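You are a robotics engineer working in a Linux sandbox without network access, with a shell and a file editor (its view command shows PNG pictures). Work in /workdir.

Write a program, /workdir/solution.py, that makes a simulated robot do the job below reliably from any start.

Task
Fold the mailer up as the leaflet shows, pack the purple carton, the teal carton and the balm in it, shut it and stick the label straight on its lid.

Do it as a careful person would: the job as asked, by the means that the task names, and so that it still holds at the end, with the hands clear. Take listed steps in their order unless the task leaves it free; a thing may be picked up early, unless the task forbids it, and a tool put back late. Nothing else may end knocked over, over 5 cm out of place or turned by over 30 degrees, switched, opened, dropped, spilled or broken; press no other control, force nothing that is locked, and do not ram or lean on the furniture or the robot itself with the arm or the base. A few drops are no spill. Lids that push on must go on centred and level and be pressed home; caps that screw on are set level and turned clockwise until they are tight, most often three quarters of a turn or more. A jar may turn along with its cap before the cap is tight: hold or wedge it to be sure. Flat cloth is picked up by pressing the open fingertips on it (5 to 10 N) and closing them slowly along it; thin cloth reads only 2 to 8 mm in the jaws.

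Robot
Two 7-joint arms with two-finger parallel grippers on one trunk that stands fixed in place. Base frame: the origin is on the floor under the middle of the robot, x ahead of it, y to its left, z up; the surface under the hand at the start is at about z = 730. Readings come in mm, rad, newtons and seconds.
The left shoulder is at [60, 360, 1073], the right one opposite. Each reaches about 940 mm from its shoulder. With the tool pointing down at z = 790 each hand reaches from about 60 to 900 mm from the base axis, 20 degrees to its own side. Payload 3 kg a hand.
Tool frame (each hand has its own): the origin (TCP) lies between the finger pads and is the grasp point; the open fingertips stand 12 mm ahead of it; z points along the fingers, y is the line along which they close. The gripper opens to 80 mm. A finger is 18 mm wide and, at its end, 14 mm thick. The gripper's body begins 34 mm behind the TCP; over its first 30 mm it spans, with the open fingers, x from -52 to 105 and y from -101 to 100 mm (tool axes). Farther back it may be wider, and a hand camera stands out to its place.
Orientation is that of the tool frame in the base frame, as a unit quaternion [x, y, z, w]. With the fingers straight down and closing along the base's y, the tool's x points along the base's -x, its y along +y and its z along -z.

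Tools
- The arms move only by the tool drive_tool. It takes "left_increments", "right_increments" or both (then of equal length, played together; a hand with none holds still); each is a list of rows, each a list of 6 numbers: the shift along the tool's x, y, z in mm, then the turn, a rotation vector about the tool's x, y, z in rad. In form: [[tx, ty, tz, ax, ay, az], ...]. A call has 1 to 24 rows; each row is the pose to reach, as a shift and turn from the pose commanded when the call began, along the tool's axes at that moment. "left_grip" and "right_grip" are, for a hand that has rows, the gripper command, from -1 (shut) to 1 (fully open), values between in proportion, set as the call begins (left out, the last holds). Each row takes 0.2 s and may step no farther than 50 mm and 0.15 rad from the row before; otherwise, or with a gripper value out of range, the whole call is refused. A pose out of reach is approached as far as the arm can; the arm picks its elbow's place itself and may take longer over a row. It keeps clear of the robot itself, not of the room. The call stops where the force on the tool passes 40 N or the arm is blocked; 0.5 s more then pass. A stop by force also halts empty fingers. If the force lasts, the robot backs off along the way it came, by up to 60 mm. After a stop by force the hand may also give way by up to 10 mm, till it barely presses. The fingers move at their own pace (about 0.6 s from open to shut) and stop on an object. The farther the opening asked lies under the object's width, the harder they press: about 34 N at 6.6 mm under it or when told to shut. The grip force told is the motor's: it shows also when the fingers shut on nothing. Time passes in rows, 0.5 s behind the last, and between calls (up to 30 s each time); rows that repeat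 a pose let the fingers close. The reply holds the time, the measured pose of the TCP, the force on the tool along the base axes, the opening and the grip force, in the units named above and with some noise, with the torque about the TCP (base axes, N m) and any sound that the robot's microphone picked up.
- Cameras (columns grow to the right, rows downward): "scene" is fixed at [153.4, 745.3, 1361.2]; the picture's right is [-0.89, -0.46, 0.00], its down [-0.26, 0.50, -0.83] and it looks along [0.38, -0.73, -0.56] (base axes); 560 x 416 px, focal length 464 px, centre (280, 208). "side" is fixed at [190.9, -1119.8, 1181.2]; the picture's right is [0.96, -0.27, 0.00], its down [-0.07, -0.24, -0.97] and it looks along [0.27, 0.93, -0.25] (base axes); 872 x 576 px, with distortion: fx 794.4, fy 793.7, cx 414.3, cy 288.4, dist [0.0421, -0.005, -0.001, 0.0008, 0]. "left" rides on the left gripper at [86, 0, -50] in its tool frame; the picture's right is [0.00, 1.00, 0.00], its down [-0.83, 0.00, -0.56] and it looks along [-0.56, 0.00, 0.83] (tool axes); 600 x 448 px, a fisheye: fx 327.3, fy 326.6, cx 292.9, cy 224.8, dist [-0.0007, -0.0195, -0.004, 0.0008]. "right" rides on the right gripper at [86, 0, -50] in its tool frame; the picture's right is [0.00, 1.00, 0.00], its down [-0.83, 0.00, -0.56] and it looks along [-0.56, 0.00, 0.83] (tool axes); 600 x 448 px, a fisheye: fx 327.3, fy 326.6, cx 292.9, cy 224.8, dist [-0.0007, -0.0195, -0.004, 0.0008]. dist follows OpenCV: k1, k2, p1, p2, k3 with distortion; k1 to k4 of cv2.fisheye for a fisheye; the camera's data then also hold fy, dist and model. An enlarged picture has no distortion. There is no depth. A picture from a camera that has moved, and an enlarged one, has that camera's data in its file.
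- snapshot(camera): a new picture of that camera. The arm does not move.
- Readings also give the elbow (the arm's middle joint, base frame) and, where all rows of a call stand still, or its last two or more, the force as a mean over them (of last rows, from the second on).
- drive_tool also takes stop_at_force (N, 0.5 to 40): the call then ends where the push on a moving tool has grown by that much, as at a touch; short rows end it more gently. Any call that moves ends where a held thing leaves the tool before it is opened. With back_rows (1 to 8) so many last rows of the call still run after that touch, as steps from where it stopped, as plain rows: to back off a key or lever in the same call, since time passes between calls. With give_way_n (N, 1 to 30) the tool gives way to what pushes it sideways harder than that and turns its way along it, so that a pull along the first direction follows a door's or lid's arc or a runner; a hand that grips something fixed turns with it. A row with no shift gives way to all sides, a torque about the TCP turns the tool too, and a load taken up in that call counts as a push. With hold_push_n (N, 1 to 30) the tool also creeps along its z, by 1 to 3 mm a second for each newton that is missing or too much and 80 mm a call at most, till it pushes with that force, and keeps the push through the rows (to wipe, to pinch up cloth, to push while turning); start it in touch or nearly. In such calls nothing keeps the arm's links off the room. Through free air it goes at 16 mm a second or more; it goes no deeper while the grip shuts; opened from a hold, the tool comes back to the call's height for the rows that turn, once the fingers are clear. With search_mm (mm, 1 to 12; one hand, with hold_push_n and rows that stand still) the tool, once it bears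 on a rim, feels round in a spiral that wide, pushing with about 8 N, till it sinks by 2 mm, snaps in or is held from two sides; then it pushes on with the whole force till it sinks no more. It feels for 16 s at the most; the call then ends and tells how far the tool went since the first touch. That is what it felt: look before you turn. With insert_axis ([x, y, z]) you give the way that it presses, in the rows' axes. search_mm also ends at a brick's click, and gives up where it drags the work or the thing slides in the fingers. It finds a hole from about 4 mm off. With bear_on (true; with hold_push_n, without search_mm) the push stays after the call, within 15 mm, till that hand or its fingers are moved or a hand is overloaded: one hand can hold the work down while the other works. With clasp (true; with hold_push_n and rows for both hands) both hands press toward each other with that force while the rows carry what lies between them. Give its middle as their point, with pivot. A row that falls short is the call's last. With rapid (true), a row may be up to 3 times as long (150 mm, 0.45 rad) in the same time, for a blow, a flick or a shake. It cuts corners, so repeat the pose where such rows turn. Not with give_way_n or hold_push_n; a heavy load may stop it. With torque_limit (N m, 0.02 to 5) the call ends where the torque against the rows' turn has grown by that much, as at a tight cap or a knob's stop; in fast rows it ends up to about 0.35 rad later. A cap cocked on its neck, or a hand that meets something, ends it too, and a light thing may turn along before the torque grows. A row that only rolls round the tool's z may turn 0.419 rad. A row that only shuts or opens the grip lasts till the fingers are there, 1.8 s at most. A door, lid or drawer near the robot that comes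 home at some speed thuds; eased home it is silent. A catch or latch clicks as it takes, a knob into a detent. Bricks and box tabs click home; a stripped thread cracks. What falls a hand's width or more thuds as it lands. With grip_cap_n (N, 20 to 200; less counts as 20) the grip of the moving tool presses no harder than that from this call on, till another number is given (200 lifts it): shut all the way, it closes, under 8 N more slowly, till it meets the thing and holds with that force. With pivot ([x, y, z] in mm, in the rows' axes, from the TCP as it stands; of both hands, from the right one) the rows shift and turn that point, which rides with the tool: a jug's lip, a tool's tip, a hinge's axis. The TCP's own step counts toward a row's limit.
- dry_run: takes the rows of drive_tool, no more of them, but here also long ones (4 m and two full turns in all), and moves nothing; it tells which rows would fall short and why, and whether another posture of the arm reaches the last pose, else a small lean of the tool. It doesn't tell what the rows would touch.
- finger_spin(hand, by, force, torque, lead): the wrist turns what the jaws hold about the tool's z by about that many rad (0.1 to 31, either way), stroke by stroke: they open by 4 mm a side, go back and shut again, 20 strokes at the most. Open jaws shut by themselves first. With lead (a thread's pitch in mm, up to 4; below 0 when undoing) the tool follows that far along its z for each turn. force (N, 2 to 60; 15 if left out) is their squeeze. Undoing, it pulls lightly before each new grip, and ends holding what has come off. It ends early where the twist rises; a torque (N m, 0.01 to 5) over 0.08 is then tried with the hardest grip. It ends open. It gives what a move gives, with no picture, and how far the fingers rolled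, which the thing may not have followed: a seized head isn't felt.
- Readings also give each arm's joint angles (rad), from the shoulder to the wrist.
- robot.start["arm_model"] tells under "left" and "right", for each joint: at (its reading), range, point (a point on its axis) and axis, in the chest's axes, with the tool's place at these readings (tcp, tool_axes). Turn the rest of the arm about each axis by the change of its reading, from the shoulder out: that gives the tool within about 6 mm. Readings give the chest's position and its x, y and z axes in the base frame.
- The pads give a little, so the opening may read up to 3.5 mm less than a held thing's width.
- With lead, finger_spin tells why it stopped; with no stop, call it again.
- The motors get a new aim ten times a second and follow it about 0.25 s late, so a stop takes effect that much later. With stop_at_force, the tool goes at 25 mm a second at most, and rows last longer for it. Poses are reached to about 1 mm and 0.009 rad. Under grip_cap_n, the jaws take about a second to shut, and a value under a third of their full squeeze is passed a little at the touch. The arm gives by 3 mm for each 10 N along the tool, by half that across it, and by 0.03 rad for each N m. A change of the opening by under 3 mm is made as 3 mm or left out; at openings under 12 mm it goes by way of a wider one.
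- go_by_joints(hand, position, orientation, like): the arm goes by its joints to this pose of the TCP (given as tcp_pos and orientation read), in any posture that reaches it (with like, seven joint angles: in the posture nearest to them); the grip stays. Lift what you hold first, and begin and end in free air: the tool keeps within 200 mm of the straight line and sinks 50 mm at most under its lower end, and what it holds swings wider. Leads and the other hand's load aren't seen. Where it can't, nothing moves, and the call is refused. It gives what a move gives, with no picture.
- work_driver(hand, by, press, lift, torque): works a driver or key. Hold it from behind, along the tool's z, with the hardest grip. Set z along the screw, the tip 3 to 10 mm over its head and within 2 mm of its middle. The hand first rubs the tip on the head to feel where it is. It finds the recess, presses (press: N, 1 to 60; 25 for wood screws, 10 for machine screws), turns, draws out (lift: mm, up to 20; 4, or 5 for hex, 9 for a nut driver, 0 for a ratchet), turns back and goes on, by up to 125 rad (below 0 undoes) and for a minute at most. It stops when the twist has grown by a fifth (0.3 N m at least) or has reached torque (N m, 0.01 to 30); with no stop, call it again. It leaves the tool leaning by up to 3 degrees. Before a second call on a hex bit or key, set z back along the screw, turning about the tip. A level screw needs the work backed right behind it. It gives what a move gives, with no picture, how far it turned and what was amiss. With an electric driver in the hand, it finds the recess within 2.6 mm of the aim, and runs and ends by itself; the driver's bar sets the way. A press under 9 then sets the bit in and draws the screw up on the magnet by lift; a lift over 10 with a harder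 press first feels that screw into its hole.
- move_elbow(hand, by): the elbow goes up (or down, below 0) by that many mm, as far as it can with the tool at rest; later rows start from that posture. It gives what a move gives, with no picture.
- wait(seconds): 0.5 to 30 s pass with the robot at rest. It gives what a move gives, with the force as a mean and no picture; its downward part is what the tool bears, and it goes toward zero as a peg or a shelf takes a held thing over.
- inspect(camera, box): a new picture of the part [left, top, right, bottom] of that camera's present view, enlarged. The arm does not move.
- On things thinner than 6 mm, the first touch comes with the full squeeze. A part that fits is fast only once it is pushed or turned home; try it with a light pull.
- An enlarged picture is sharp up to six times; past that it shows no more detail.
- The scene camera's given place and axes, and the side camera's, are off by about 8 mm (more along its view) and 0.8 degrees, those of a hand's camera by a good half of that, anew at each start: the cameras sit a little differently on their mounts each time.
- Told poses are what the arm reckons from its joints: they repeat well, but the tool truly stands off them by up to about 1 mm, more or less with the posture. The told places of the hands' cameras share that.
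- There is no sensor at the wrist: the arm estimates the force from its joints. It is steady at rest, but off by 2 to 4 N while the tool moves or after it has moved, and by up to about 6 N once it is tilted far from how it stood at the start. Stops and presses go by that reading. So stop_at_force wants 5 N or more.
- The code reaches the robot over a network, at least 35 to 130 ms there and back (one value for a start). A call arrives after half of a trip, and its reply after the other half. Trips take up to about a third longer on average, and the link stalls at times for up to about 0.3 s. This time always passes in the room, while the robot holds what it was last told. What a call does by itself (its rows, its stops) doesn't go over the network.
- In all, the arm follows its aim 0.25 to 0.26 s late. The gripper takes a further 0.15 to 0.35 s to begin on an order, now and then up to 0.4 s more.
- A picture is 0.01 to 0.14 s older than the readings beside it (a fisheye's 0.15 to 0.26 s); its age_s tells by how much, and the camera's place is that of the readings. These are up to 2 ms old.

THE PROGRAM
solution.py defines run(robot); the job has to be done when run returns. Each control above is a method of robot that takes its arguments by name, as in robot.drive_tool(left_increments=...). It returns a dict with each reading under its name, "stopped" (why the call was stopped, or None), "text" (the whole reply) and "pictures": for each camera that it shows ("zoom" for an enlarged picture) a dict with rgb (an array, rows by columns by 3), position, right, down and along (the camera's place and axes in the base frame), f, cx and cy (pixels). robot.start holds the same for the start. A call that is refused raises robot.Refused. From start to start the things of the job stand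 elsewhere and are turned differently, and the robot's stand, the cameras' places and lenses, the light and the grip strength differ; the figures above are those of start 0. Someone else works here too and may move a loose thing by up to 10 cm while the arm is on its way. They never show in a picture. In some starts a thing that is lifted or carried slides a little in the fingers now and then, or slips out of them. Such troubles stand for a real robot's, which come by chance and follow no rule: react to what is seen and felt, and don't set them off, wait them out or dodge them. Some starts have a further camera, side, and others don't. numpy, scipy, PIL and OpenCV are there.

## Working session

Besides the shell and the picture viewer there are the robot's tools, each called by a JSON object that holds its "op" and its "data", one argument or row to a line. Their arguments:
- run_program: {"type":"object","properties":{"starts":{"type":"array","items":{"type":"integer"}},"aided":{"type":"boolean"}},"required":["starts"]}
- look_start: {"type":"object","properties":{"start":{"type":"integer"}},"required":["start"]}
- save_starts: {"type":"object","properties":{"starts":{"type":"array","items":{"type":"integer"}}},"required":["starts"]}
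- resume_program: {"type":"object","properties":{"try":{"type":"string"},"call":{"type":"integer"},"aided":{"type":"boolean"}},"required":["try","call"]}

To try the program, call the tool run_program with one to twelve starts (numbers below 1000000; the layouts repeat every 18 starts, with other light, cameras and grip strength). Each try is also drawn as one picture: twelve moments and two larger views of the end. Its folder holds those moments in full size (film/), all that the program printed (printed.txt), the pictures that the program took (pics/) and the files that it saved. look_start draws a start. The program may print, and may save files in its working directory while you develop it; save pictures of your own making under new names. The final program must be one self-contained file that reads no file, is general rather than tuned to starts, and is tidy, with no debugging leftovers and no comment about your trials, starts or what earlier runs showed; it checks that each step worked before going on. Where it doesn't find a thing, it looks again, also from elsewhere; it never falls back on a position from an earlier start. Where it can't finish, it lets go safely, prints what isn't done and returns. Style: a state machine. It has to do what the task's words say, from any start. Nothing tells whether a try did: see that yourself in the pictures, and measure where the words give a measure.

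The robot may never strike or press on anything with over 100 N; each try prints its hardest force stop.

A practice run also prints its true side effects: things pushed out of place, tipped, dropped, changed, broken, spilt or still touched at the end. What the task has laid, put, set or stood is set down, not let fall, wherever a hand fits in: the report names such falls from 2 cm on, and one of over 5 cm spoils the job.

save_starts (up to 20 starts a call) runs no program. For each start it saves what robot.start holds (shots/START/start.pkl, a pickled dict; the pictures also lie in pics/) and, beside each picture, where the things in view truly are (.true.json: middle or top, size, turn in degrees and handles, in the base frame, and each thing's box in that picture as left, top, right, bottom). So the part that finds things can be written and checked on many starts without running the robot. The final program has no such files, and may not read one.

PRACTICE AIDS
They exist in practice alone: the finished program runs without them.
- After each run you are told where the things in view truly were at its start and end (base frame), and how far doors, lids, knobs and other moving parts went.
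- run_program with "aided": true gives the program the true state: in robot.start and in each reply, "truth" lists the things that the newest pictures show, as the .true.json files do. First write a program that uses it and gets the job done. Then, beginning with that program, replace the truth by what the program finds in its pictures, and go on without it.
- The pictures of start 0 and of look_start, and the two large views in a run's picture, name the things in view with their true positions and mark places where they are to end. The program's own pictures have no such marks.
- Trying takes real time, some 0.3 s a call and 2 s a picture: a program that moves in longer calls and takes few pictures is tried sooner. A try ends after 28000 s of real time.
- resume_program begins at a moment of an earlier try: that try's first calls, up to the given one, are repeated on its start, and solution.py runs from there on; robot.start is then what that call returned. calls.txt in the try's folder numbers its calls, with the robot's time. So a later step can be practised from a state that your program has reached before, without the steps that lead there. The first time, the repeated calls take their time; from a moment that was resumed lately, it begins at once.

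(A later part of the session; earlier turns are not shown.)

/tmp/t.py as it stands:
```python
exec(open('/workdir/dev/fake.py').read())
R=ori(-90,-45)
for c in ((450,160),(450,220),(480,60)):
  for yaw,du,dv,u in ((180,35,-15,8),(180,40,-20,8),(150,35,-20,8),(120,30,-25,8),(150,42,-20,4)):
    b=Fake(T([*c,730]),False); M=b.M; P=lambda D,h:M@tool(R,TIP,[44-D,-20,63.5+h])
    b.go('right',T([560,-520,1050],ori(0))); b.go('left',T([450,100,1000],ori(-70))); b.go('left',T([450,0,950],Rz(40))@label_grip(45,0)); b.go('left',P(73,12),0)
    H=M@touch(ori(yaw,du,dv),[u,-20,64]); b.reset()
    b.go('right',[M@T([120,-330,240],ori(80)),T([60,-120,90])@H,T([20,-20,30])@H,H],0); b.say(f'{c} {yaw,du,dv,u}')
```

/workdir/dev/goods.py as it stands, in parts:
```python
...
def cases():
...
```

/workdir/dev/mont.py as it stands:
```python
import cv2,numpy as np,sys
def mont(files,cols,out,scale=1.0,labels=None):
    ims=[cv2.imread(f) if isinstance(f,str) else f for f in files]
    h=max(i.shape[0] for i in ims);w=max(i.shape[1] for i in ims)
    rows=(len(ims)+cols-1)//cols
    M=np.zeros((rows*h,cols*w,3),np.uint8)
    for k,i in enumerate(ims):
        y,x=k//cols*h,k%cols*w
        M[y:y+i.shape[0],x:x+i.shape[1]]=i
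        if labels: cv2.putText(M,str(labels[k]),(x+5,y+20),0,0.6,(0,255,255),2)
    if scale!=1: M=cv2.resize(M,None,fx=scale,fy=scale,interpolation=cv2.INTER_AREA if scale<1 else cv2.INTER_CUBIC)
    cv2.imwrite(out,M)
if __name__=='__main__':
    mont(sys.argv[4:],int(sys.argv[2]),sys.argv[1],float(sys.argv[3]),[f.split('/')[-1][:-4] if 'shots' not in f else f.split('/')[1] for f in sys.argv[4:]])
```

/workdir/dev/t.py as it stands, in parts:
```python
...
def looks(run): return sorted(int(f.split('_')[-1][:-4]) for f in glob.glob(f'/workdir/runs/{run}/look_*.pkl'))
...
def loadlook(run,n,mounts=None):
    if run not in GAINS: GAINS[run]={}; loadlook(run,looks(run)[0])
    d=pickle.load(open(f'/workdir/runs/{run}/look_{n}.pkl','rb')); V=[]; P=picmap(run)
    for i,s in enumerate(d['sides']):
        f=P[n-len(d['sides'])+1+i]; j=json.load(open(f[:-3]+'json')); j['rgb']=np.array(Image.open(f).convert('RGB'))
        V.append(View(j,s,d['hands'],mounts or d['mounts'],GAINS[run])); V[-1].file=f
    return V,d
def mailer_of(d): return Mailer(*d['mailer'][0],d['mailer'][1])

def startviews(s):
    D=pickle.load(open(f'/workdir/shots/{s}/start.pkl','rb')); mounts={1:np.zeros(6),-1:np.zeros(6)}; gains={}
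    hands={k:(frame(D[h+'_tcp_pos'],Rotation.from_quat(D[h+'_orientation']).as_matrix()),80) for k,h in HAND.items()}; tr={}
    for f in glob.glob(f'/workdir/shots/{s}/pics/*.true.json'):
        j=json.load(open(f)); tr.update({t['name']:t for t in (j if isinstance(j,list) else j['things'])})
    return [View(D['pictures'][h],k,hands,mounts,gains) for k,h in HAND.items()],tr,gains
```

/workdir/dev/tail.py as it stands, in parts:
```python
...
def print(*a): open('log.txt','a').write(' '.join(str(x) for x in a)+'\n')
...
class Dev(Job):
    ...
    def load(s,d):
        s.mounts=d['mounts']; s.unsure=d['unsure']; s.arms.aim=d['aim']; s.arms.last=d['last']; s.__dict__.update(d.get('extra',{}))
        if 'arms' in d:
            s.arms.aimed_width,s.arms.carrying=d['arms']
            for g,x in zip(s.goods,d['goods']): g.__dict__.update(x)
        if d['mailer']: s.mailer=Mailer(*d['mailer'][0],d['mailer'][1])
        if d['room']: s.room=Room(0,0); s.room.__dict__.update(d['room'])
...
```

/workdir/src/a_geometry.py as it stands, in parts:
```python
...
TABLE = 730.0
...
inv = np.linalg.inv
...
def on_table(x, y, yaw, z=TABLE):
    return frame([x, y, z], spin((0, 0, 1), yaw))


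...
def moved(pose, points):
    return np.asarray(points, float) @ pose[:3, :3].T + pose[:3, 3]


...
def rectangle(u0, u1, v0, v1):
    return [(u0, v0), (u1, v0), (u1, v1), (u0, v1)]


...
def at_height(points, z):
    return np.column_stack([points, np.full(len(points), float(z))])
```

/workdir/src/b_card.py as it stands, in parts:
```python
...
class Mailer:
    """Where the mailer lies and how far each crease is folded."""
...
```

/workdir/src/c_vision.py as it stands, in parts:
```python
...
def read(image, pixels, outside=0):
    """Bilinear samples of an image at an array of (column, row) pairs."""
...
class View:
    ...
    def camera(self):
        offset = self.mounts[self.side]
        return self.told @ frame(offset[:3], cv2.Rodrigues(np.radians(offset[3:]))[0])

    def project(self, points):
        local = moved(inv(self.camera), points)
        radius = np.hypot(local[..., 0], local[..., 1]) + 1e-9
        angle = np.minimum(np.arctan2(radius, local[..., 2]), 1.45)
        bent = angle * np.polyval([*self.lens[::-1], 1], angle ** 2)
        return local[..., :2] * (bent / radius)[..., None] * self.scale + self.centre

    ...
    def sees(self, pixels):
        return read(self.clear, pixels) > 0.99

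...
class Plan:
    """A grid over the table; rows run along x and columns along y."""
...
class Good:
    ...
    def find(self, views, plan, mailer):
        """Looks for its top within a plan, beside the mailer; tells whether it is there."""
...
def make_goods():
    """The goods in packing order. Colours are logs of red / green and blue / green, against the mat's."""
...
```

```bash
cd /workdir && sed -n 380,760p src/g_job.py
```

```text
        if standing_out():
            arms = self.arms
            hold = self.mailer.pose @ put(downward(90 * s, 0, s * 15), [-9, 0, 12], [0, -s * 195, CARD])
            self.hover({-s: up(hold, 90)}, 80)
            arms.go(-s, up(hold, 12))
            arms.press(-s, hold, 8)
            for end in standing_out():
                self.twist_ear(s, end)
            arms.go(-s, up(hold, 110))
            self.observe()
            self.require(not standing_out(), "an ear still stands out")
        return ("fold_ears", LEFT) if s == RIGHT else ("crease_side", RIGHT)

    def twist_ear(self, s, end):
        arms, box, wall, now = self.arms, self.mailer.pose, self.angle(WALL[end]), self.angle("ear", s, end)
        yaw, lean, least = {(LEFT, BACK): (-90, 12, -15), (RIGHT, BACK): (90, 12, -15),
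                            (LEFT, FRONT): (90, 0, 14), (RIGHT, FRONT): (90, 0, -4)}[s, end]
        start = max(now, least)

        def ear(turn, wall_angle=87.0):
            swing = about((0, 0, s * end), (end * HALF_DEPTH, s * EAR_HINGE, 0), turn)
            return box @ wall_frame(end, wall_angle) @ swing @ put(
                downward(yaw, 0, s * lean), TIP, [end * HALF_DEPTH, s * (EAR_HINGE + 34), 40])

        arms.go(s, arms.over(s, up(ear(start, wall + 3), 75), TABLE + 150), 60)
        arms.go(s, ear(start, wall + 3), step=15)
        self.pinch(s)
        self.expect({("ear", s, end): 81}, sweep_of(("ear", s, end), -9, 90, 15))
        arms.go(s, [ear(a) for a in np.linspace(start, 140, 9)], turn=0.13)
        arms.wait(5)
        arms.go(s, [ear(a) for a in np.linspace(140, 84, 4)])
        arms.let_go(s, 24)

    def crease_side(self, s):
        """Rolls the box over a side's crease by its front wall, so that the side flap stays lifted."""
        if self.angle("outer", s) < 22:
            arms, box = self.arms, self.mailer.pose
            pinch = front_pinch(LEFT, -s * 45, self.angle("front") + 1, z=17)

            def rolled(a):
                return box @ up(about((-s, 0, 0), (0, s * HALF_WIDTH, CARD / 2), a) @ pinch, -2 * min(1, a / 20))

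            self.stand_by(RIGHT)
            if s == LEFT:
                arms.swing(LEFT, self.lookout(LEFT), roll=-1.05)
            self.hover({LEFT: up(rolled(0), 90)}, 40)
            arms.go(LEFT, up(rolled(0), 12), step=20)
            arms.go(LEFT, rolled(0), step=6)
            self.pinch(LEFT)
            self.expect({("outer", s): 39}, sweep_of(("outer", s), 0, 60))
            arms.go(LEFT, [rolled(a) for a in range(8, 81, 8)], step=14)
            arms.wait(6)
            arms.go(LEFT, [rolled(a) for a in range(72, -1, -8)], step=22)
            arms.let_go(LEFT, rise=65)
            self.observe()
            self.require(self.angle("outer", s) >= 22, "a side flap stays flat")
        return ("crease_side", LEFT) if s == RIGHT else ("make_room", "sides", "roll_side", RIGHT)

    def roll_side(self, s):
        """Stands a side wall up, rolls its inner half over the ears and presses its tabs home."""
        if self.angle("outer", s) < 22:
            return ("crease_side", s)
        if not self.locked(s):
            arms, box, helper = self.arms, self.mailer.pose, -s
            back, slope = self.angle("back"), self.angle("back") + self.angle("lid")

            def finger(outer, fold, distance, gap, lean, with_back):
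                v, z = side_point(outer, fold, distance)
                return box @ put(downward(0, 0, s * lean), [0, -s * (gap / 2 + FINGER * with_back), 12], [0, s * v, z])

            def wing(a):
                return box @ lid_frame(a, slope + a - back) @ put(downward(0, 22), TIP, [LID_HINGE + 54, helper * WING_HINGE, 22])

            hold = box @ front_pinch(helper, helper * 66, 89, 8, 38)
            start = finger(min(30, self.angle("outer", s) - 6), 0, 64, 0, 0, 1)
            self.hover({helper: up(hold, 70), s: up(start, 80)}, {helper: 44, s: 0}, grip_cap_n=200)
            arms.move({helper: hold, s: start}, step=15)
            self.pinch(helper)
            arms.go(helper, up(hold, -2))
            self.expect(side_shapes(s)[-1] | {"back": 88, "front": 88, ("ear", s, FRONT): 90, ("ear", s, BACK): 90}, side_shapes(s))
            arms.go(s, [finger(*p, 1) for p in ((39, 0, 50, 0, 0), (55, 2, 50, 0, 4), (70, 6, 51, 0, 8), (85, 12, 52, 0, 12))], step=8)
            arms.go(s, [finger(87, fold, 52, 64, 15, 1) for fold in (30, 45, 60)], 64, step=6)
            if back < 83:
                arms.let_go(helper, rise=75)
                arms.go(helper, up(wing(back), 70), 40)
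                arms.go(helper, wing(back), step=15)
                self.pinch(helper)
                arms.go(helper, wing(91), step=8)
            arms.go(s, [finger(outer, fold, 39, 64, 15, 0) for outer, fold in ((87, 78), (87, 92), (88, 105))], step=5)
            for fold, distance, gap, lean in ((120, 40, 50, 12), (135, 41, 41, 9), (150, 41, 33, 6), (165, 40, 23, 2)):
                arms.go(s, [finger(89, fold, distance, gap, lean, 0)] * 2, gap, step=6)
                if fold == 135 and back >= 83:
                    self.step_aside(helper)
            self.seat(s, held=back < 83)
            self.observe()
            self.require(self.locked(s), "a side wall is not locked")
        return ("roll_side", LEFT) if s == RIGHT else ("make_room", "shutting", "pick", 0)

    def locked(self, s):
        return self.angle("outer", s) > 82 and self.angle("top", s) + self.angle("inner", s) > 160

    def step_aside(self, s, width=30):
        self.arms.grip(s, width)
        clear, axes = drawn_back(self.arms.aim[s], 42), self.mailer.pose[:3, :3]
        self.arms.go(s, [frame(axes @ shift) @ clear for shift in ((0, 0, 0), (0, s * 60, 15), (0, s * 170, 110))])

    def seat(self, s, held):
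        """Squeezes a rolled wall flat and pushes it down till its tabs click into their slots."""
        arms, box = self.arms, self.mailer.pose

        def wall(z, rock=0):
            return box @ put(downward(0, rock), TIP, [0, s * 94.7, z])

        arms.go(s, [wall(z) for z in (24, 24, 25, 26)], 0)
        for _ in range(5):
            if arms.width(s) < 10.5:
                break
            arms.go(s, [wall(26, rock) for rock in (4, -4, 0)], turn=0.05)
        arms.go(s, [wall(24)] * 2, grip_cap_n=20)
        for _ in range(3):
            rocking = [arms.aim[s] @ about((0, 1, 0), TIP, a) for a in (0, 0, 0, 0, 0, 0, 2, 4, 2, 0, -2, -4, -2, 0)]
            arms.go(s, rocking, hold_push_n=26)
            arms.aim[s] = up(arms.pose(s), -arms.force(s)[2] / STIFFNESS)
            if "click" in arms.last["text"]:
                break
        arms.go(s, wall(18), step=5, grip_cap_n=200)
        if held:
            self.step_aside(-s)
        arms.grip(s, 26)
        arms.go(s, wall(100))

    def find_good(self, good):
        """Looks for one of the goods beside the mailer, from further viewpoints if need be."""
        plan, views = Plan(self.room.edge, 950, -480, 350, 3), []
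        y = self.mailer.place[1] - 310
        for x, yaw in ((640, 0), (680, 120), (560, -50), (480, 30)):
            self.arms.go(RIGHT, self.arms.over(RIGHT, frame([x, y, TABLE + 290], downward(yaw))), 80)
            views += self.pictures([RIGHT])
            if good.find(views, plan, self.mailer) or len(views) > 1 and good.find(views[-1:], plan, self.mailer):
                return
        raise Trouble(f"the {good.name} is not found")

    def packed(self, good):
        arms = self.arms
        arms.go(RIGHT, arms.over(RIGHT, self.mailer.pose @ put(downward(0), TIP, [10, 0, 195])), 80)
        return good.lies_in(self.pictures([RIGHT]), self.mailer)

    def grasp(self, good):
        return put(downward((good.place[2] + 60) % 180 - 60), TIP, [*good.place[:2], good.top - GRASP_DEPTH])

    def pick(self, number):
        """Takes one of the goods by its sides and lifts it, unless it lies in the box."""
        arms, good = self.arms, self.goods[number]
        self.stand_by(LEFT)
        if good.lifted and self.packed(good):
            return ("pick", number + 1) if number + 1 < len(self.goods) else ("crease_tuck",)
        self.find_good(good)
        for _ in range(3):
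            x, y, yaw = good.place
            arms.go(RIGHT, arms.over(RIGHT, up(self.grasp(good), 100), TABLE + 170), 42, grip_cap_n=20)
            around = Plan(x - 130, x + 130, y - 130, y + 130, 3)
            self.require(good.find(self.pictures([RIGHT]), around, self.mailer), f"the {good.name} is gone")
            if np.hypot(*(good.place[:2] - (x, y))) < 8:
                break
        grasp = self.grasp(good)
        arms.go(RIGHT, arms.over(RIGHT, up(grasp, 25), TABLE + 100))
        arms.go(RIGHT, grasp, step=10)
        arms.grip(RIGHT, 0)
        self.require(abs(arms.width(RIGHT) - good.size[1]) < 6, f"the {good.name} is not in the fingers")
        good.lifted, self.in_hand = True, good
        arms.carrying.add(RIGHT)
        return ("lay_in", number)

    def lay_in(self, number):
        """Carries the held thing round the open lid and sets it down in its berth."""
        arms, good = self.arms, self.goods[number]
        if RIGHT in arms.carrying and arms.width(RIGHT) > 15:
            berth, beside = (self.mailer.pose @ put(downward(0), TIP, place)
                             for place in ([3, good.berth, 23.5], [10, -165, 110]))
            arms.go(RIGHT, arms.over(RIGHT, beside, TABLE + 122) + [up(berth, 87)], step=30)
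            self.confirm()
            arms.go(RIGHT, up(berth, 30), step=25)
            arms.go(RIGHT, berth, step=10)
        arms.carrying.clear()
        arms.grip(RIGHT, 33)
        arms.go(RIGHT, up(arms.aim[RIGHT], 70))
        return ("pick", number)

    def put_back(self):
        arms, grasp = self.arms, self.grasp(self.in_hand)
        arms.go(RIGHT, arms.over(RIGHT, up(grasp, 20)))
        arms.go(RIGHT, grasp, step=10)
        arms.carrying.clear()

    def opening(self):
        return 180 - self.angle("back") - self.angle("lid")

    def hold_box(self, other, width):
        """The right hand pinches the right side wall while the left comes to a pose."""
        arms, hold = self.arms, self.mailer.pose @ put(downward(0, -20), TIP, [-38, -94.7, 40])
        self.hover({RIGHT: drawn_back(hold, 80), LEFT: other}, {RIGHT: 30, LEFT: width}, grip_cap_n=200)
        arms.go(RIGHT, hold, step=15)
        self.pinch(RIGHT)
        arms.go(RIGHT, up(hold, -2))

    def crease_tuck(self):
        """Lifts the lid by its tuck flap, pinches the flap and bends it over."""
        self.observe()
        if self.angle("tuck") > 50:
            return ("shut_lid",)
        arms, box, gap, v = self.arms, self.mailer.pose, 56, 40

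        def far(point, lean):
            return box @ lid_finger(point, v, gap / 2, lean)

        def ramp(opening, lean):
            return far(on_tuck(opening, 0, 56) - 15 * lid_way(90 + lean), lean)

        def pinch(opening, fold):
            return box @ lid_finger(on_tuck(opening, fold, 35, 0), v, 0, opening - fold - 90)

        self.hold_box(far((250, 170), 10), gap)
        arms.go(LEFT, far((250, 100), 25))
        self.expect({"tuck": 71, "lid": -73}, sweep_of("lid", -100, -40), sweep_of("tuck", 0, 90, 15))
        arms.go(LEFT, [far((248, 45), 28), ramp(183, 28), ramp(170, 30), ramp(160, 34), ramp(150, 38), pinch(131, 0)], step=12)
        self.pinch(LEFT)
        arms.go(LEFT, [pinch(*p) for p in ((138, 15), (146, 32), (154, 50), (162, 70))], step=12, turn=0.1)
        self.step_aside(RIGHT, 26)
        arms.go(LEFT, [pinch(*p) for p in ((168, 90), (173, 108), (176, 126))], step=12, turn=0.1)
        arms.wait(3)
        arms.go(LEFT, [pinch(168, 100), pinch(160, 75)], step=12)
        arms.grip(LEFT, 30)
        arms.go(LEFT, drawn_back(arms.aim[LEFT], 50))
        self.observe()
        self.require(self.angle("tuck") > 50, "the tuck flap is not creased")
        return ("shut_lid",)

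    def shut_lid(self):
        """Brings the lid over by its tuck flap, steers the flap behind the front wall and presses the lid home."""
        if self.opening() < 6:
            return ("take_label",)
        arms, box = self.arms, self.mailer.pose

        def behind(opening, fold, v=40.0):
            return box @ lid_finger(on_tuck(opening, fold, 44), v, -20 - FINGER)

        def hooked(opening, fold, v, gap=40):
            return box @ lid_finger(on_tuck(opening, fold, 31), v, -gap / 2)

        def astride(opening, fold, on_flap, on_top):
            flap, top = on_tuck(opening, fold, on_flap), on_lid(opening, on_top)
            slope = math.degrees(math.atan2(*(top - flap)[::-1]))
            return box @ lid_finger((flap + top) / 2, 32, 0, -slope), np.linalg.norm(top - flap)

        def pressing(opening, gap):
            return box @ lid_finger(on_lid(opening, 62), 32, gap / 2)

        opening, fold = self.opening(), self.angle("tuck")
        if opening > 104:
            start = min(opening + 4, 170)
            self.hold_box(up(behind(start, 55), 60), 40)
            arms.go(LEFT, behind(start, 55), step=15)
            path = ((168, 72), (165, 85), (160, 94), (153, 102), (145, 102), (130, 102), (115, 102), (103, 102))
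            arms.go(LEFT, [behind(*p) for p in path if p[0] < start] + [hooked(101, 102, 40), hooked(90, 102, 40)], step=10)
            self.step_aside(RIGHT, 26)
        else:
            start = hooked(opening + 2, fold - 10, 36)
            self.hover({LEFT: up(start, 50), RIGHT: self.lookout(RIGHT, side=280)}, {LEFT: 40})
            arms.go(LEFT, start, step=10)
        self.expect({"lid": 90, "back": 90, "tuck": 89}, sweep_of("lid", -90, 90), sweep_of("tuck", 60, 100))
        path = ((85, 101, 40), (78, 96, 37), (70, 90, 34), (62, 86, 32))
        arms.go(LEFT, [hooked(*p) for p in path if p[0] < opening] or arms.aim[LEFT], step=10)
        stop = box @ put(spin((1, 0, 0), 24) @ downward(180, 38), [-9, 0, 12], [64, -33, 40])
        beside = [frame(box[:3, :3] @ shift) @ stop for shift in ((25, -190, 90), (25, -60, 35), (13, 0, 2))]
        away = box @ frame([110, -270, 230], downward(130))
        arms.swing(RIGHT, away)
        arms.go(RIGHT, beside, 80)
        arms.go(RIGHT, stop, step=5)
        arms.go(LEFT, [hooked(min(60, opening), 96, 32, 44), hooked(min(55, opening), 104, 32, 44)], 44, step=10)
        for shape in ((50, 110, 34, 38), (40, 116, 34, 48), (33, 118, 34, 55), (26, 118, 32, 60), (19, 114, 29, 62)):
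            pose, gap = astride(*shape)
            arms.go(LEFT, pose, gap, step=5)
        arms.go(LEFT, pressing(17, gap + 14), gap + 14, step=5)
        arms.go(LEFT, [pressing(a, 80) for a in (17, 16, 14, 10, 5, 0, -2, -4)], 80, step=4)
        arms.wait(3)
        arms.go(LEFT, pressing(3, 80), step=2)
        arms.go(LEFT, up(arms.aim[LEFT], 120))
        arms.go(RIGHT, beside[::-1] + [away])
        self.observe()
        self.require(self.opening() < 6, "the lid does not stay shut")
        return ("take_label",)

    def take_label(self):
        """Pinches the label's free end and peels it off the feeder."""
        arms = self.arms
        self.stand_by(RIGHT)
        for _ in range(3):
            seen = self.room.label
            arms.go(LEFT, arms.over(LEFT, put(downward(seen[2] - 90), TIP, [seen[0] + 30, seen[1] + 30, TABLE + 210])), 40)
            found = find_label(self.pictures([LEFT]), Plan(seen[0] - 200, seen[0] + 200, seen[1] - 200, seen[1] + 200, 3))
            self.require(found is not None, "the label is not found")
            self.room.label = found
            if np.hypot(*(found - seen)[:2]) < 25:
                break
        grasp = on_table(*self.room.label, TABLE + LABEL_HEIGHT) @ put(downward(-90, -45), TIP, [-31, 0, 0])
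        arms.go(LEFT, [up(drawn_back(grasp, 40), 50), drawn_back(grasp, 40)])
        arms.go(LEFT, grasp, step=10)
        arms.grip(LEFT, 0, grip_cap_n=20)
        arms.carrying.add(LEFT)
        arms.go(LEFT, up(grasp, 70), step=5)
        return ("lay_label",)

    def lay_label(self):
        """Lays the label on the lid from its far end on, pins it and draws the fingers out from under it."""
        arms, box, (u, v) = self.arms, self.mailer.pose, LABEL_BERTH
        if LEFT not in arms.carrying:
            return ("press_label",)

        def laying(back, height):
            return box @ put(downward(-90, -45), TIP, [u + 45 - back, v + 1, LID_TOP - 0.5 + height])

        lean = downward(180, 38, -15)
        pin = box @ put(lean, lowest_corner(lean), [u + 23, v, LID_TOP])
        beside = [frame(box[:3, :3] @ shift) @ pin for shift in ((60, -120, 90), (20, -20, 30))]
        away = box @ put(downward(105), TIP, [120, -210, 215])
        arms.go(LEFT, arms.over(LEFT, laying(49, 120)))
        arms.go(RIGHT, arms.over(RIGHT, away))
        self.confirm()
        arms.go(LEFT, laying(49, 70))
        arms.go(LEFT, [laying(*p) for p in ((49, 58), (53, 53), (61, 44), (67, 33), (71, 22), (73, 12))], step=5)
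        arms.go(RIGHT, beside + [up(pin, 8)], 0)
        arms.go(RIGHT, up(pin, -4), step=3)
        arms.carrying.clear()
        arms.go(LEFT, [laying(73, 12), laying(70, 15), laying(67.5, 17.5)], 16)
        arms.go(LEFT, laying(100, 17.5), step=3)
        arms.go(LEFT, [laying(115, 50), laying(100, 150)], step=20)
        arms.go(RIGHT, [up(pin, 12)] + beside[::-1] + [away])
        self.observe()
        return ("press_label",)

    def stuck_label(self):
        """Where the label lies on the lid, in the mailer's frame."""
        guess = [*moved(self.mailer.pose, [*LABEL_BERTH, 0])[:2], self.mailer.place[2]]
        place, contrast = fit_rectangle(self.views, guess, LABEL, TABLE + LID_TOP, 20, np.arange(-20, 20.5))
        self.label_contrast = contrast
        self.require(contrast > 0.1, "the label is not on the lid")
        return place

    def press_label(self):
        """Presses the label down all along its length."""
        arms, label = self.arms, on_table(*self.stuck_label())
        spots = [label @ put(downward(180), TIP, [along, 0, LID_TOP - 0.5]) for along in (36, 18, 0, -18, -37)]
        arms.go(RIGHT, arms.over(RIGHT, up(spots[0], 40)), 18)
        for spot in spots:
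            arms.go(RIGHT, [up(spot, 20), up(spot, 8)], step=20)
            arms.go(RIGHT, [up(spot, -4)] * 2, step=4)
            arms.go(RIGHT, up(spot, 20))
        return ("check",)

    def check(self):
        """A last look at the lid and the label."""
        self.observe()
        self.require(self.opening() < 6, "the lid has come open")
        self.require(abs(wrap(self.stuck_label()[2] - self.mailer.place[2])) < 5, "the label is askew")
        return None


def run(robot):
    Job(robot).run()
```

```bash
cd /workdir && cat dev/t.py dev/goods.py dev/build.py; cat dev/harness.py 2>/dev/null; ls dev; ls; cat dev/log.sh dev/m.sh dev/ed.py
```

```text
import glob,pickle,sys,time
sys.path.insert(0,'/workdir/dev')
for _f in sorted(glob.glob('/workdir/src/*.py')): exec(compile(open(_f).read(),_f,'exec'))
from mont import mont
np.set_printoptions(suppress=True,linewidth=200,precision=1)
def survey(s,which=range(8)):
    D=pickle.load(open(f'/workdir/data/s{s}.pkl','rb')); mounts={1:np.zeros(6),-1:np.zeros(6)}
    V=[]; gains={}
    for i in which:
        d=D[i]; side=1 if d['hand']=='left' else -1; o=D[i^1]
        V.append(View(d['pic'],side,{side:(d['pose'],80),-side:(o['pose'],80)},mounts,gains))
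    tr={}
    for d in D: tr.update(d['truth'])
    return V,tr
def draw(view,mailer=None,k=1):
    im=np.clip(view.rgb[:,:,::-1],0,255).astype(np.uint8).copy()
    im[view.clear<.5]//=2
    im[(view.clear<.5),0]+=40
    im=cv2.resize(im,None,fx=k,fy=k,interpolation=cv2.INTER_CUBIC)
    if mailer:
        names,points,normals,offset,found=rim_matches(view,mailer,2)
        for p,f in zip(view.project(points),found):
            cv2.circle(im,tuple(int(x) for x in (p+.5)*k),1,(0,255,0) if f else (255,0,0),-1)
    return im
import json,os
from PIL import Image
def picfiles(run):
    return sorted(glob.glob(f'/workdir/runs/{run}/pics/*.png'),key=lambda f:int(os.path.basename(f).split('_')[0]))
def looks(run): return sorted(int(f.split('_')[-1][:-4]) for f in glob.glob(f'/workdir/runs/{run}/look_*.pkl'))
def picmap(run):
    calls=[int(l.split()[0]) for l in open(f'/workdir/runs/{run}/calls.txt') if 'snapshot' in l or 'inspect' in l]
    F=[f for f in picfiles(run) if not os.path.basename(f).startswith('000')]
    return dict(zip(calls[::-1],F[::-1]))
GAINS={}
def loadlook(run,n,mounts=None):
    if run not in GAINS: GAINS[run]={}; loadlook(run,looks(run)[0])
    d=pickle.load(open(f'/workdir/runs/{run}/look_{n}.pkl','rb')); V=[]; P=picmap(run)
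    for i,s in enumerate(d['sides']):
        f=P[n-len(d['sides'])+1+i]; j=json.load(open(f[:-3]+'json')); j['rgb']=np.array(Image.open(f).convert('RGB'))
        V.append(View(j,s,d['hands'],mounts or d['mounts'],GAINS[run])); V[-1].file=f
    return V,d
def mailer_of(d): return Mailer(*d['mailer'][0],d['mailer'][1])

def startviews(s):
    D=pickle.load(open(f'/workdir/shots/{s}/start.pkl','rb')); mounts={1:np.zeros(6),-1:np.zeros(6)}; gains={}
    hands={k:(frame(D[h+'_tcp_pos'],Rotation.from_quat(D[h+'_orientation']).as_matrix()),80) for k,h in HAND.items()}; tr={}
    for f in glob.glob(f'/workdir/shots/{s}/pics/*.true.json'):
        j=json.load(open(f)); tr.update({t['name']:t for t in (j if isinstance(j,list) else j['things'])})
    return [View(D['pictures'][h],k,hands,mounts,gains) for k,h in HAND.items()],tr,gains
exec(open('/workdir/dev/t.py').read())
def cases():
    for s in list(range(18))+list(range(100,160)):
        V,tr,g=startviews(s); yield str(s),V[1],tr,Mailer(0,900,0)
    for run in sorted(os.listdir('/workdir/runs')):
        if run<'077' or not looks(run) or looks(run)[0]>10: continue
        for n in looks(run):
            d=pickle.load(open(f'/workdir/runs/{run}/look_{n}.pkl','rb'))
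            if list(d['sides'])==[-1] and d['hands'][-1][0][1,3]<d['mailer'][0][1]-100:
                V,d=loadlook(run,n); yield f'{run}:{n}',V[0],d['truth'],mailer_of(d)
def visible(v,t):
    P=moved(on_table(*t['centre'][:2],t['yaw'],t['foot_top_z'][1]),at_height(rectangle(-48,48,-24,24),0)); return v.sees(v.project(P)).all()
"build.py final | [stop=state] [resume=TRY:N] [state=...] [extra=file]"
import sys,glob
a=dict(x.split('=',1) for x in sys.argv[1:] if '=' in x); F=sorted(glob.glob('/workdir/src/*.py')); parts=[open(f).read() for f in F]; src=''.join(parts)
if 'final' not in sys.argv:
    j0=sum(p.count('\n') for p in parts[:-1]); tup=lambda k:eval('('+a[k]+',)') if k in a else None
    res='/workdir/runs/%s/state_%s.pkl'%tuple(a['resume'].split(':')) if 'resume' in a else None
    src+=f"\nJOB0,JOB1={j0},{src.count(chr(10))}\nSTOP={tup('stop')!r}\nSTATE={tup('state')!r}\nRESUME={res!r}\n"+open('/workdir/dev/tail.py').read()
    if 'extra' in a: src+=open(a['extra']).read()
open('/workdir/solution.py','w').write(src); compile(src,'s','exec')
arm.py
base.py
build.py
cam.py
clear.py
ed.py
fake.py
feas.py
goods.py
l.sh
last.sh
last_exp.py
log.sh
m.sh
mk.sh
mont.py
off.py
places.py
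post.py
seq.py
shots.py
sim.py
steps.py
stopsearch.py
t.py
tail.py
tops.py
bak
data
dev
pics
runs
shots
solution.py
src
start0
v
#!/usr/bin/env python
"brief log: states folded into one line, with troubles, stops and results"
import sys,glob,re
for d in sorted(glob.glob(f'/workdir/runs/{sys.argv[1]}*' if '_' not in sys.argv[1] else f'/workdir/runs/{sys.argv[1]}')):
    o='== '+d.split('/')[-1]+' '; last=''
    for l in open(d+'/log.txt').read().split('\n'):
        if l.startswith('['): w=l[1:].split(); last=f"{w[0]}:{w[2]}{w[3] if len(w)==4 else ''} "; o+=last*('-v' in sys.argv); continue
        if re.match(r'   (see|shot|edge|contrast)|.*packed.*True|.*the arm was stopped|.*click, click$|.*free_blank.*as much as|$',l): continue
        for a,b in(('the force on the tool passed its limit at','F'),(r' \(the readings are.*',''),(', approached as far as the arm can',''),('stopped in ','')): l=re.sub(a,b,l)
        o+=('\n' if re.match(r'   !|\w+:',l) else ' | ')+('' if '-v' in sys.argv else last)+l.strip()[:150]; last=''
    print(o)
m () 
{ 
    awk -v a=$2 -v b=$3 '$1>=a && $1<=b && $3!="pictures"' runs/$1/moves.txt | sed 's/the force on the tool passed its limit at/F/; s/ (the readings.*//; s/, approached as far as the arm can//' | cut -c1-${4:-190};
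    echo
}
def sub(path, pairs):
    path='/workdir/src/'+path; s=open(path).read()
    for a,b in pairs:
        assert s.count(a)==1,(path,s.count(a),a[:70])
        s=s.replace(a,b)
    open(path,'w').write(s)
def block(path,start,end,new):
    path='/workdir/src/'+path; s=open(path).read(); assert s.count(start)==1,(s.count(start),start)
    i=s.index(start); j=s.index(end,i+1) if end else len(s); open(path,'w').write(s[:i]+new+s[j:])
```

```bash
cd /workdir && cat dev/tail.py && cat > /tmp/z.py <<'E'
exec(open('/workdir/dev/goods.py').read())
C=[]
for name,v,tr,m in cases():
    C.append((name,v,tr,m))
print(len(C)); print(C[0][2].keys()); print([c[0] for c in C if ':' in c[0]])
for k,t in C[0][2].items():
    print(k,{a:b for a,b in t.items() if a not in('name',)})
E
time python /tmp/z.py
```

```text
# ================= practice harness
import pickle,time,inspect,traceback
np.set_printoptions(suppress=True,linewidth=220,formatter={'float_kind':lambda x:'%.1f'%x})
_T0=time.time()
def print(*a): open('log.txt','a').write(' '.join(str(x) for x in a)+'\n')
def detail(*a): open('moves.txt','a').write(' '.join(str(x) for x in a)+'\n')
TN={'front':'front wall','back':'back wall','lid':'lid','tuck':'tuck flap'}; SH={'front':'F','back':'B','lid':'L','tuck':'T'}
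for _s in HAND:
    for _e in WALL: TN['ear',_s,_e]=f'{HAND[_s]} {WALL[_e]} ear'; SH['ear',_s,_e]=HAND[_s][0]+WALL[_e][0]+'e'
    for _k,_n in(('wing','lid wing'),('outer','outer wall'),('top','wall top'),('inner','inner wall')): TN[_k,_s]=f'{HAND[_s]} {_n}'; SH[_k,_s]=HAND[_s][0]+_k[0]
KNOWN=['t','chest position','chest axes']+[h+x for h in HAND.values() for x in ('_tcp_pos','_orientation','_ft_force','_wrist_torque','_gripper_width','_gripper_force','_joint angles','_elbow'," joints allow a turn about the tool's z of")]
class Spy:
    def __init__(s,r,n): s.r=r; s.start=r.start; s.Refused=r.Refused; s.n=n; s.tr={}; s.when={}; s.t=r.start['t']; s.job=None; s.pics=[]
    def __getattr__(s,k):
        def f(**a):
            r=getattr(s.r,k)(**a); s.n+=1; s.t=r.get('t',s.t)
            if k in('snapshot','inspect'):
                for t in r.get('truth',[]): s.tr[t['name']]=t; s.when[t['name']]=s.n
            elif s.job:
                fr=[x for x in inspect.stack(0) if x.lineno>JOB0 and x.lineno<JOB1 and x.function not in('hover','<lambda>','pinch','step','run')]
                I=inv(s.job.mailer.pose) if s.job.mailer else np.eye(4); o=''
                for h in HAND:
                    if HAND[h]+'_increments' in a or a.get('hand')==HAND[h]:
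                        P=frame(r[HAND[h]+'_tcp_pos'],Rotation.from_quat(r[HAND[h]+'_orientation']).as_matrix())
                        o+=f" {HAND[h][0].upper()}{np.round(moved(I@P,TIP)).astype(int)} F{np.round(I[:3,:3]@r[HAND[h]+'_ft_force']).astype(int)} w{r[HAND[h]+'_gripper_width']:.1f}"; q=r[HAND[h]+'_joint angles']
                        if max(abs(q[0]),abs(q[2]))>1.9 or k=='go_by_joints': o+=f' q{[round(x,2) for x in q]}'
                txt=[l[:160] for l in r['text'].split('\n') if l.split(':')[0] not in KNOWN and 'stops so far' not in l and 'ruth' not in l and 'mean force' not in l and l.strip()]
                detail(s.n,'%.0f'%s.t,fr[0].function if fr else '',fr[0].lineno-JOB0 if fr else 0,re.sub(r'\s+',' ',o).replace('[ ','['),*txt)
                if txt and k!='wait' and(r['stopped'] or 'heard' in r['text'] or 'reach' in r['text'] or 'leant' in r['text']): print('   !',s.n,fr[0].function if fr else '',fr[0].lineno-JOB0 if fr else 0,*txt)
            return r
        return f
class Dev(Job):
    KEEP=('mounts','unsure')
    def save(s,state):
        d=dict(state=state,n=s.robot.n,mounts=s.mounts,unsure=s.unsure,aim=s.arms.aim,arms=(s.arms.aimed_width,s.arms.carrying),goods=[{k:v for k,v in g.__dict__.items() if k!='likeness'} for g in s.goods],mailer=s.mailer and (s.mailer.place,s.mailer.angles),room=s.room and {k:v for k,v in s.room.__dict__.items() if k!='plan'},last={k:v for k,v in s.arms.last.items() if k not in('pictures','truth')},
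               extra={k:v for k,v in s.__dict__.items() if k not in('robot','arms','mounts','unsure','mailer','room','goods','views','in_hand')})
        pickle.dump(d,open(f'state_{s.robot.n}.pkl','wb'))
    def load(s,d):
        s.mounts=d['mounts']; s.unsure=d['unsure']; s.arms.aim=d['aim']; s.arms.last=d['last']; s.__dict__.update(d.get('extra',{}))
        if 'arms' in d:
            s.arms.aimed_width,s.arms.carrying=d['arms']
            for g,x in zip(s.goods,d['goods']): g.__dict__.update(x)
        if d['mailer']: s.mailer=Mailer(*d['mailer'][0],d['mailer'][1])
        if d['room']: s.room=Room(0,0); s.room.__dict__.update(d['room'])
    def shot(s):
        for c in('scene','side'):
            try: s.robot.snapshot(camera=c)
            except s.robot.Refused: pass
    def step(s,state):
        if STOP and state[:len(STOP)]==STOP: return None
        s.save(state); print(f'[{s.robot.n} {s.robot.t:.0f}s/{time.time()-_T0:.0f}]',*state)
        try: return Job.step(s,state)
        except Trouble: s.shot(); print('   shot',s.robot.n); raise
    def pictures(s,sides=(LEFT,RIGHT)):
        V=Job.pictures(s,sides); n=s.robot.n
        pickle.dump(dict(sides=sides,hands={k:(s.arms.pose(k),s.arms.width(k)) for k in HAND},mounts=s.mounts,unsure=s.unsure,mailer=s.mailer and (s.mailer.place,s.mailer.angles),truth={k:v for k,v in s.robot.tr.items() if s.robot.when[k]>n-len(sides)}),open(f'look_{n}.pkl','wb'))
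        return V
    def report(s,tag,fit):
        tr=s.robot.tr; m=fit.mailer; o=f'   {tag} {s.robot.n} {m.place} s{fit.share:.2f} d{fit.doubt:.1f}'
        if 'mailer' in tr:
            t=tr['mailer']; e=m.place-[*t['centre'][:2],t['yaw']+90]; e[2]=wrap(e[2]); o+=f' err{e}'+(f" TILT{t['tilt']}" if t.get('tilt') else '')
        for k,a in m.angles.items():
            n='mailer '+TN[k]; t=tr[n]['now'] if n in tr and s.robot.when[n]>s.robot.n-2 else None
            if (abs(a)>3 or abs(t or 0)>3) and (k in s.fresh or t is not None and abs(a-t)>7): o+=f' {SH[k]}={a:.0f}'+(f'/{t:.0f}' if t is not None else '')
        print(re.sub(r'(?<=\S) +',' ',o).replace('[ ','['))
    def locate(s,views):
        s.fresh={k for c in s.unsure for k in c[0]}; fit=Job.locate(s,views); s.report('see',fit); return fit
    def survey(s):
        r=Job.survey(s); tr=s.robot.tr
        print('   edge %.1f'%s.room.edge,'label',s.room.label,'blank',s.mailer.place,tr.get('mailer',{}).get('centre'),tr.get('mailer',{}).get('yaw',0)+90,s.mounts[1],s.mounts[-1]); return r
    def packed(s,g):
        r=Job.packed(s,g); t=s.robot.tr.get(g.name)
        print('   packed',g.name,r,'%.2f'%g.score,t and (moved(inv(s.mailer.pose),t['centre']),t['yaw'],t['tilt'])); return r
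    def grasp(s,g):
        t=s.robot.tr.get(g.name)
        if t: detail('   grasp',g.name,'%.2f'%g.score,g.top,g.place-[*t['centre'][:2],t['yaw']],t['centre'])
        return Job.grasp(s,g)
    def stuck_label(s):
        try: p=Job.stuck_label(s); print('   stuck',moved(inv(s.mailer.pose),[*p[:2],0])[:2],'%.1f'%wrap(p[2]-s.mailer.place[2])); return p
        finally: print('   contrast %.2f'%s.label_contrast)
    def tt(s,tag,*names,cam='scene'):
        s.robot.snapshot(camera=cam); tr=s.robot.tr; t=tr['mailer']
        print('  ',tag,s.robot.n,moved(inv(s.mailer.pose),t['centre']),'yaw',t['yaw']+90,'tilt',t['tilt'],*[f"{SH[k]}={tr.get('mailer '+TN[k],{}).get('now')}" for k in names],*[(s.mailer.pose[:3,:3].T@s.arms.force(h)).astype(int) for h in HAND],s.arms.last['left_gripper_force'])
def run(robot):
    d=pickle.load(open(RESUME,'rb')) if RESUME else None
    spy=Spy(robot,d['n'] if d else 0); job=Dev(spy); spy.job=job
    try:
        if d: job.load(d)
        job.run((STATE or d['state']) if d else ('survey',))
    except Exception: print(traceback.format_exc())
    job.save(None); job.shot(); t=spy.tr.get('label')
    if t and job.mailer and t['centre'][2]<802: print('   label',moved(inv(job.mailer.pose),t['centre']),'turn',wrap(t['yaw']+90-job.mailer.place[2]),t.get('tilt'),t.get('foot_top_z'))
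    tw=[[v['centre'] for v in t if 'towel' in v['name']] for t in(robot.start.get('truth',[]),spy.tr.values())]; print('   towel',*tw)
    print(f'END [{spy.n} {spy.t:.0f}s/{time.time()-_T0:.0f}]')
def _lc(s):
    Job.look_for_cloth(s); g=s.room.snag(s.mailer); s.robot.snapshot(camera='scene'); print('   cloth',s.robot.n,g.sum(),s.robot.tr.get('pink towel',{}).get('centre'))
Dev.look_for_cloth=_lcTraceback (most recent call last):
  File "/tmp/z.py", line 3, in <module>
    for name,v,tr,m in cases():
                       ~~~~~^^
  File "<string>", line 10, in cases
  File "<string>", line 36, in loadlook
  File "<string>", line 39, in loadlook
KeyError: 3

real	0m5.706s
user	0m4.399s
sys	0m1.434s
```

```bash
cd /workdir && for r in runs/07[7-9]* runs/08*; do echo $r $(ls $r/pics | grep -c png) $(grep -c snapshot $r/calls.txt) $(ls $r | grep -c look_); done; df -h /workdir | tail -1; du -sh runs
```

```text
runs/077_start0 0 8 4
runs/077_start14 0 8 4
runs/077_start4 0 8 4
runs/077_start6 0 8 4
runs/078_start0 0 107 56
runs/078_start14 0 107 56
runs/078_start4 0 42 19
runs/078_start6 0 108 53
runs/079_start0 0 108 57
runs/079_start1 0 108 57
runs/079_start11 0 96 39
runs/079_start3 0 134 66
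runs/080_start10 108 104 44
runs/080_start11 110 106 49
runs/080_start4 92 88 37
runs/080_start9 134 130 55
runs/081_start10 13 48 1
runs/082_start10 24 59 4
runs/083_start11 63 59 20
runs/083_start4 40 36 16
runs/084_start4 4 0
runs/085_start11 24 20 6
runs/085_start4 24 20 6
runs/086_start11 72 68 22
runs/086_start4 33 29 6
runs/087_start11 36 32 8
runs/087_start4 36 32 8
runs/088_start11 13 26 2
runs/089_start12 112 108 58
runs/089_start13 47 43 15
runs/089_start15 123 119 63
runs/089_start2 60 56 21
runs/089_start4 153 149 77
runs/089_start5 136 132 67
runs/089_start7 110 106 57
runs/089_start8 139 135 66
/dev/vda        252G  3.4G   78G   5% /
1.3G	runsls: cannot access 'runs/077_start0/pics': No such file or directory
ls: cannot access 'runs/077_start14/pics': No such file or directory
ls: cannot access 'runs/077_start4/pics': No such file or directory
ls: cannot access 'runs/077_start6/pics': No such file or directory
ls: cannot access 'runs/078_start0/pics': No such file or directory
ls: cannot access 'runs/078_start14/pics': No such file or directory
ls: cannot access 'runs/078_start4/pics': No such file or directory
ls: cannot access 'runs/078_start6/pics': No such file or directory
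ls: cannot access 'runs/079_start0/pics': No such file or directory
ls: cannot access 'runs/079_start1/pics': No such file or directory
ls: cannot access 'runs/079_start11/pics': No such file or directory
ls: cannot access 'runs/079_start3/pics': No such file or directory
grep: runs/084_start4/calls.txt: No such file or directory
```

```bash
cd /workdir && mkdir -p keep && for r in runs/089_* runs/080_*; do cp -r $r keep/; done; du -sh keep; sed -i "s#/workdir/runs/{run}#{rdir(run)}#g" dev/t.py && sed -i "s#^def picfiles#def rdir(run): return f'/workdir/keep/{run}' if os.path.isdir(f'/workdir/keep/{run}') else f'/workdir/runs/{run}'\ndef picfiles#" dev/t.py && cat > dev/goods.py <<'E'
exec(open('/workdir/dev/t.py').read())
def cases(starts=True):
    for s in (list(range(18))+list(range(100,160)))*starts:
        V,tr,g=startviews(s); yield str(s),V[1],tr,Mailer(0,900,0)
    for run in sorted(os.listdir('/workdir/keep')):
        for n in looks(run):
            d=pickle.load(open(f'{rdir(run)}/look_{n}.pkl','rb'))
            if list(d['sides'])==[-1] and d['hands'][-1][0][1,3]<d['mailer'][0][1]-100:
                V,d=loadlook(run,n); yield f'{run}:{n}',V[0],d['truth'],mailer_of(d)
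def visible(v,t):
    P=moved(on_table(*t['centre'][:2],t['yaw'],t['foot_top_z'][1]),at_height(rectangle(-48,48,-24,24),0)); return v.sees(v.project(P)).all()
E
cat > dev/gtest.py <<'E'
exec(open('/workdir/dev/goods.py').read())
E=[];t0=time.time()
for name,v,tr,m in cases('-r' not in sys.argv):
    for g in make_goods():
        t=tr.get(g.name); close=v.camera[2,3]<TABLE+250
        plan=Plan(300,950,-480,350,3)
        inbox=t and np.hypot(*(m.place[:2]-t['centre'][:2]))<90
        if close:
            if not t or np.hypot(*(v.camera[:2,3]-t['centre'][:2]))>120 or inbox: continue
            x,y=t['centre'][:2]; plan=Plan(x-130,x+130,y-130,y+130,3)
        ok=g.find([v],plan,m)
        if not t or inbox:
            if ok: print('FALSE',name,g.name,'%.2f'%g.score,g.place)
            continue
        if not visible(v,t):
            if ok and np.hypot(*(g.place[:2]-t['centre'][:2]))>40: print('FALSE2',name,g.name,'%.2f'%g.score,g.place,t['centre'])
            continue
        if not ok: print('MISS',name,g.name,'%.2f'%g.score); continue
        e=moved(inv(on_table(*t['centre'][:2],t['yaw'])),[*g.place[:2],0])[:2]; a=(g.place[2]-t['yaw']+90)%180-90
        E.append((':' in name,close,*e,a,g.score))
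        lim=(3,2.5) if ':' in name else (10,9)
        if abs(e[0])>lim[0] or abs(e[1])>lim[1] or abs(a)>4 or abs(g.top-t['foot_top_z'][1])>2: print('OFF',name,close,g.name,'%.2f'%g.score,e,'%.1f'%a,g.top,t['foot_top_z'])
E=np.array(E)
for k,sel in(('start',E[:,0]==0),('far',(E[:,0]==1)&(E[:,1]==0)),('close',E[:,1]==1)):
    if sel.any(): print(k,sel.sum(),'mean',E[sel,2:].mean(0),'sd',E[sel,2:].std(0),'min score %.2f'%E[sel,5].min())
print(time.time()-t0)
E
python dev/gtest.py
```

```text
699M	keep
MISS 0 balm 0.17
MISS 1 balm 0.15
MISS 3 teal carton 0.03
MISS 3 balm 0.10
OFF 8 False balm 0.40 [11.4  2. ] 0.0 758.0 [736.0, 758.0]
OFF 10 False purple carton 0.19 [10.1 -5.7] -3.0 757.0 [736.0, 763.0]
OFF 15 False purple carton 0.33 [-15.2   0.9] -1.0 763.0 [736.0, 763.0]
MISS 100 purple carton 0.06
MISS 102 purple carton 0.09
OFF 102 False balm 0.48 [ 1.4 10.4] 0.0 758.0 [736.0, 758.0]
OFF 103 False balm 0.44 [11.4 -5.1] 0.0 758.0 [736.0, 758.0]
MISS 108 teal carton 0.04
MISS 108 balm 0.07
MISS 109 teal carton 0.02
MISS 109 balm 0.04
OFF 112 False balm 0.40 [14.2  1.1] 0.0 758.0 [736.0, 758.0]
MISS 113 balm 0.04
OFF 114 False balm 0.46 [14.6  4.6] 0.0 758.0 [736.0, 758.0]
MISS 118 teal carton 0.12
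MISS 123 teal carton 0.12
MISS 123 balm 0.03
MISS 126 teal carton 0.01
MISS 126 balm 0.07
MISS 127 purple carton 0.12
MISS 129 purple carton 0.03
MISS 129 teal carton 0.00
OFF 129 False balm 0.44 [ 7.1 11.7] 0.0 758.0 [736.0, 758.0]
OFF 133 False balm 0.17 [-20.3 -26.3] -23.0 758.0 [736.0, 758.0]
OFF 135 False balm 0.45 [11.8 -2.6] 0.0 758.0 [736.0, 758.0]
OFF 137 False teal carton 0.38 [10.5  4.5] -1.0 763.0 [736.0, 763.0]
OFF 137 False balm 0.41 [10.1  7. ] -1.0 758.0 [736.0, 758.0]
MISS 140 teal carton 0.00
MISS 140 balm 0.06
MISS 146 balm 0.11
MISS 149 teal carton 0.12
MISS 149 balm 0.07
OFF 157 False balm 0.47 [13.9  2.6] 0.0 758.0 [736.0, 758.0]
OFF 159 False purple carton 0.48 [-15.5  -5.7] 0.0 763.0 [736.0, 763.0]
MISS 159 balm 0.06
OFF 089_start12:351 True teal carton 0.36 [-1.2 -2.7] 0.0 763.0 [736.0, 763.0]
OFF 089_start15:355 True purple carton 0.29 [-6.5  2.7] 0.0 763.0 [736.0, 763.0]
OFF 089_start15:355 True teal carton 0.24 [-7.3  3. ] -1.0 763.0 [736.0, 763.0]
OFF 089_start15:375 True teal carton 0.18 [-1.6  2.7] 0.0 763.0 [736.0, 763.0]
OFF 089_start15:375 True balm 0.43 [0.3 3.6] -1.0 758.0 [736.0, 758.0]
OFF 089_start15:378 True teal carton 0.20 [-1.6  2.8] -1.0 763.0 [736.0, 763.0]
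OFF 089_start15:378 True balm 0.42 [0.8 3.5] -1.0 758.0 [736.0, 758.0]
OFF 089_start15:401 False balm 0.43 [0.9 2.6] 0.0 758.0 [736.0, 758.0]
OFF 089_start15:404 True balm 0.41 [-0.2  3.1] -1.0 758.0 [736.0, 758.0]
OFF 089_start4:474 False purple carton 0.45 [0.9 5.8] -1.0 763.0 [736.0, 763.0]
OFF 089_start4:477 True purple carton 0.40 [7.4 0.6] 0.0 763.0 [736.0, 763.0]
OFF 089_start4:477 True teal carton 0.40 [8.3 2.4] 0.0 763.0 [736.0, 763.0]
OFF 089_start4:480 True purple carton 0.40 [8.4 0.1] 0.0 763.0 [736.0, 763.0]
OFF 089_start4:480 True teal carton 0.38 [9.3 2.4] 0.0 763.0 [736.0, 763.0]
OFF 089_start4:497 False teal carton 0.41 [7.6 1.4] 0.0 763.0 [736.0, 763.0]
OFF 089_start4:500 True teal carton 0.31 [9.4 0.1] 0.0 763.0 [736.0, 763.0]
MISS 089_start5:363 purple carton 0.17
OFF 089_start5:363 True teal carton 0.17 [-8.6  3.5] 0.0 763.0 [736.0, 763.0]
OFF 089_start5:366 True purple carton 0.18 [-10.    1.6] 0.0 763.0 [736.0, 763.0]
OFF 089_start5:366 True teal carton 0.19 [-2.1  3.5] 0.0 763.0 [736.0, 763.0]
OFF 089_start5:390 True purple carton 0.17 [-8.7  2. ] -1.0 763.0 [736.0, 763.0]
OFF 089_start5:390 True teal carton 0.18 [-2.1  2.5] 0.0 763.0 [736.0, 763.0]
MISS 089_start5:416 teal carton 0.13
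OFF 089_start5:416 True balm 0.41 [-0.8  2.9] -1.0 758.0 [736.0, 758.0]
MISS 089_start5:432 teal carton 0.13
OFF 089_start5:432 True balm 0.41 [-0.6  2.8] -1.0 758.0 [736.0, 758.0]
MISS 089_start5:449 teal carton 0.12
OFF 089_start5:449 True balm 0.41 [-0.8  2.9] -1.0 758.0 [736.0, 758.0]
MISS 089_start5:465 teal carton 0.11
OFF 089_start5:465 True balm 0.41 [-0.8  2.9] -1.0 758.0 [736.0, 758.0]
MISS 089_start5:482 teal carton 0.10
OFF 089_start5:482 True balm 0.41 [-1.1  2.8] -1.0 758.0 [736.0, 758.0]
MISS 089_start5:499 teal carton 0.08
OFF 089_start7:326 False purple carton 0.45 [-5.7  0.5] 0.0 763.0 [736.0, 763.0]
OFF 089_start8:356 False purple carton 0.40 [-7.8 -1.1] 0.0 763.0 [736.0, 763.0]
OFF 089_start8:356 False teal carton 0.33 [-7.9 -0.8] 0.0 763.0 [736.0, 763.0]
OFF 089_start8:376 False teal carton 0.33 [-7.9 -0.8] -1.0 763.0 [736.0, 763.0]
OFF 089_start8:379 True teal carton 0.37 [-0.4 -2.8] 0.0 763.0 [736.0, 763.0]
OFF 089_start8:379 True balm 0.39 [ 7.9 -0.9] 0.0 758.0 [736.0, 758.0]
OFF 089_start8:399 True balm 0.37 [ 7.4 -1.4] 0.0 758.0 [736.0, 758.0]
start 195 mean [ 1.3  0.8 -0.3  0.4] sd [5.4 4.5 1.8 0.1] min score 0.17
far 46 mean [ 0.1  0.9 -0.3  0.4] sd [2.6 1.4 0.5 0.1] min score 0.31
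close 40 mean [ 0.2  1.2 -0.3  0.3] sd [4.7 2.  0.5 0.1] min score 0.17
79.07893228530884
```

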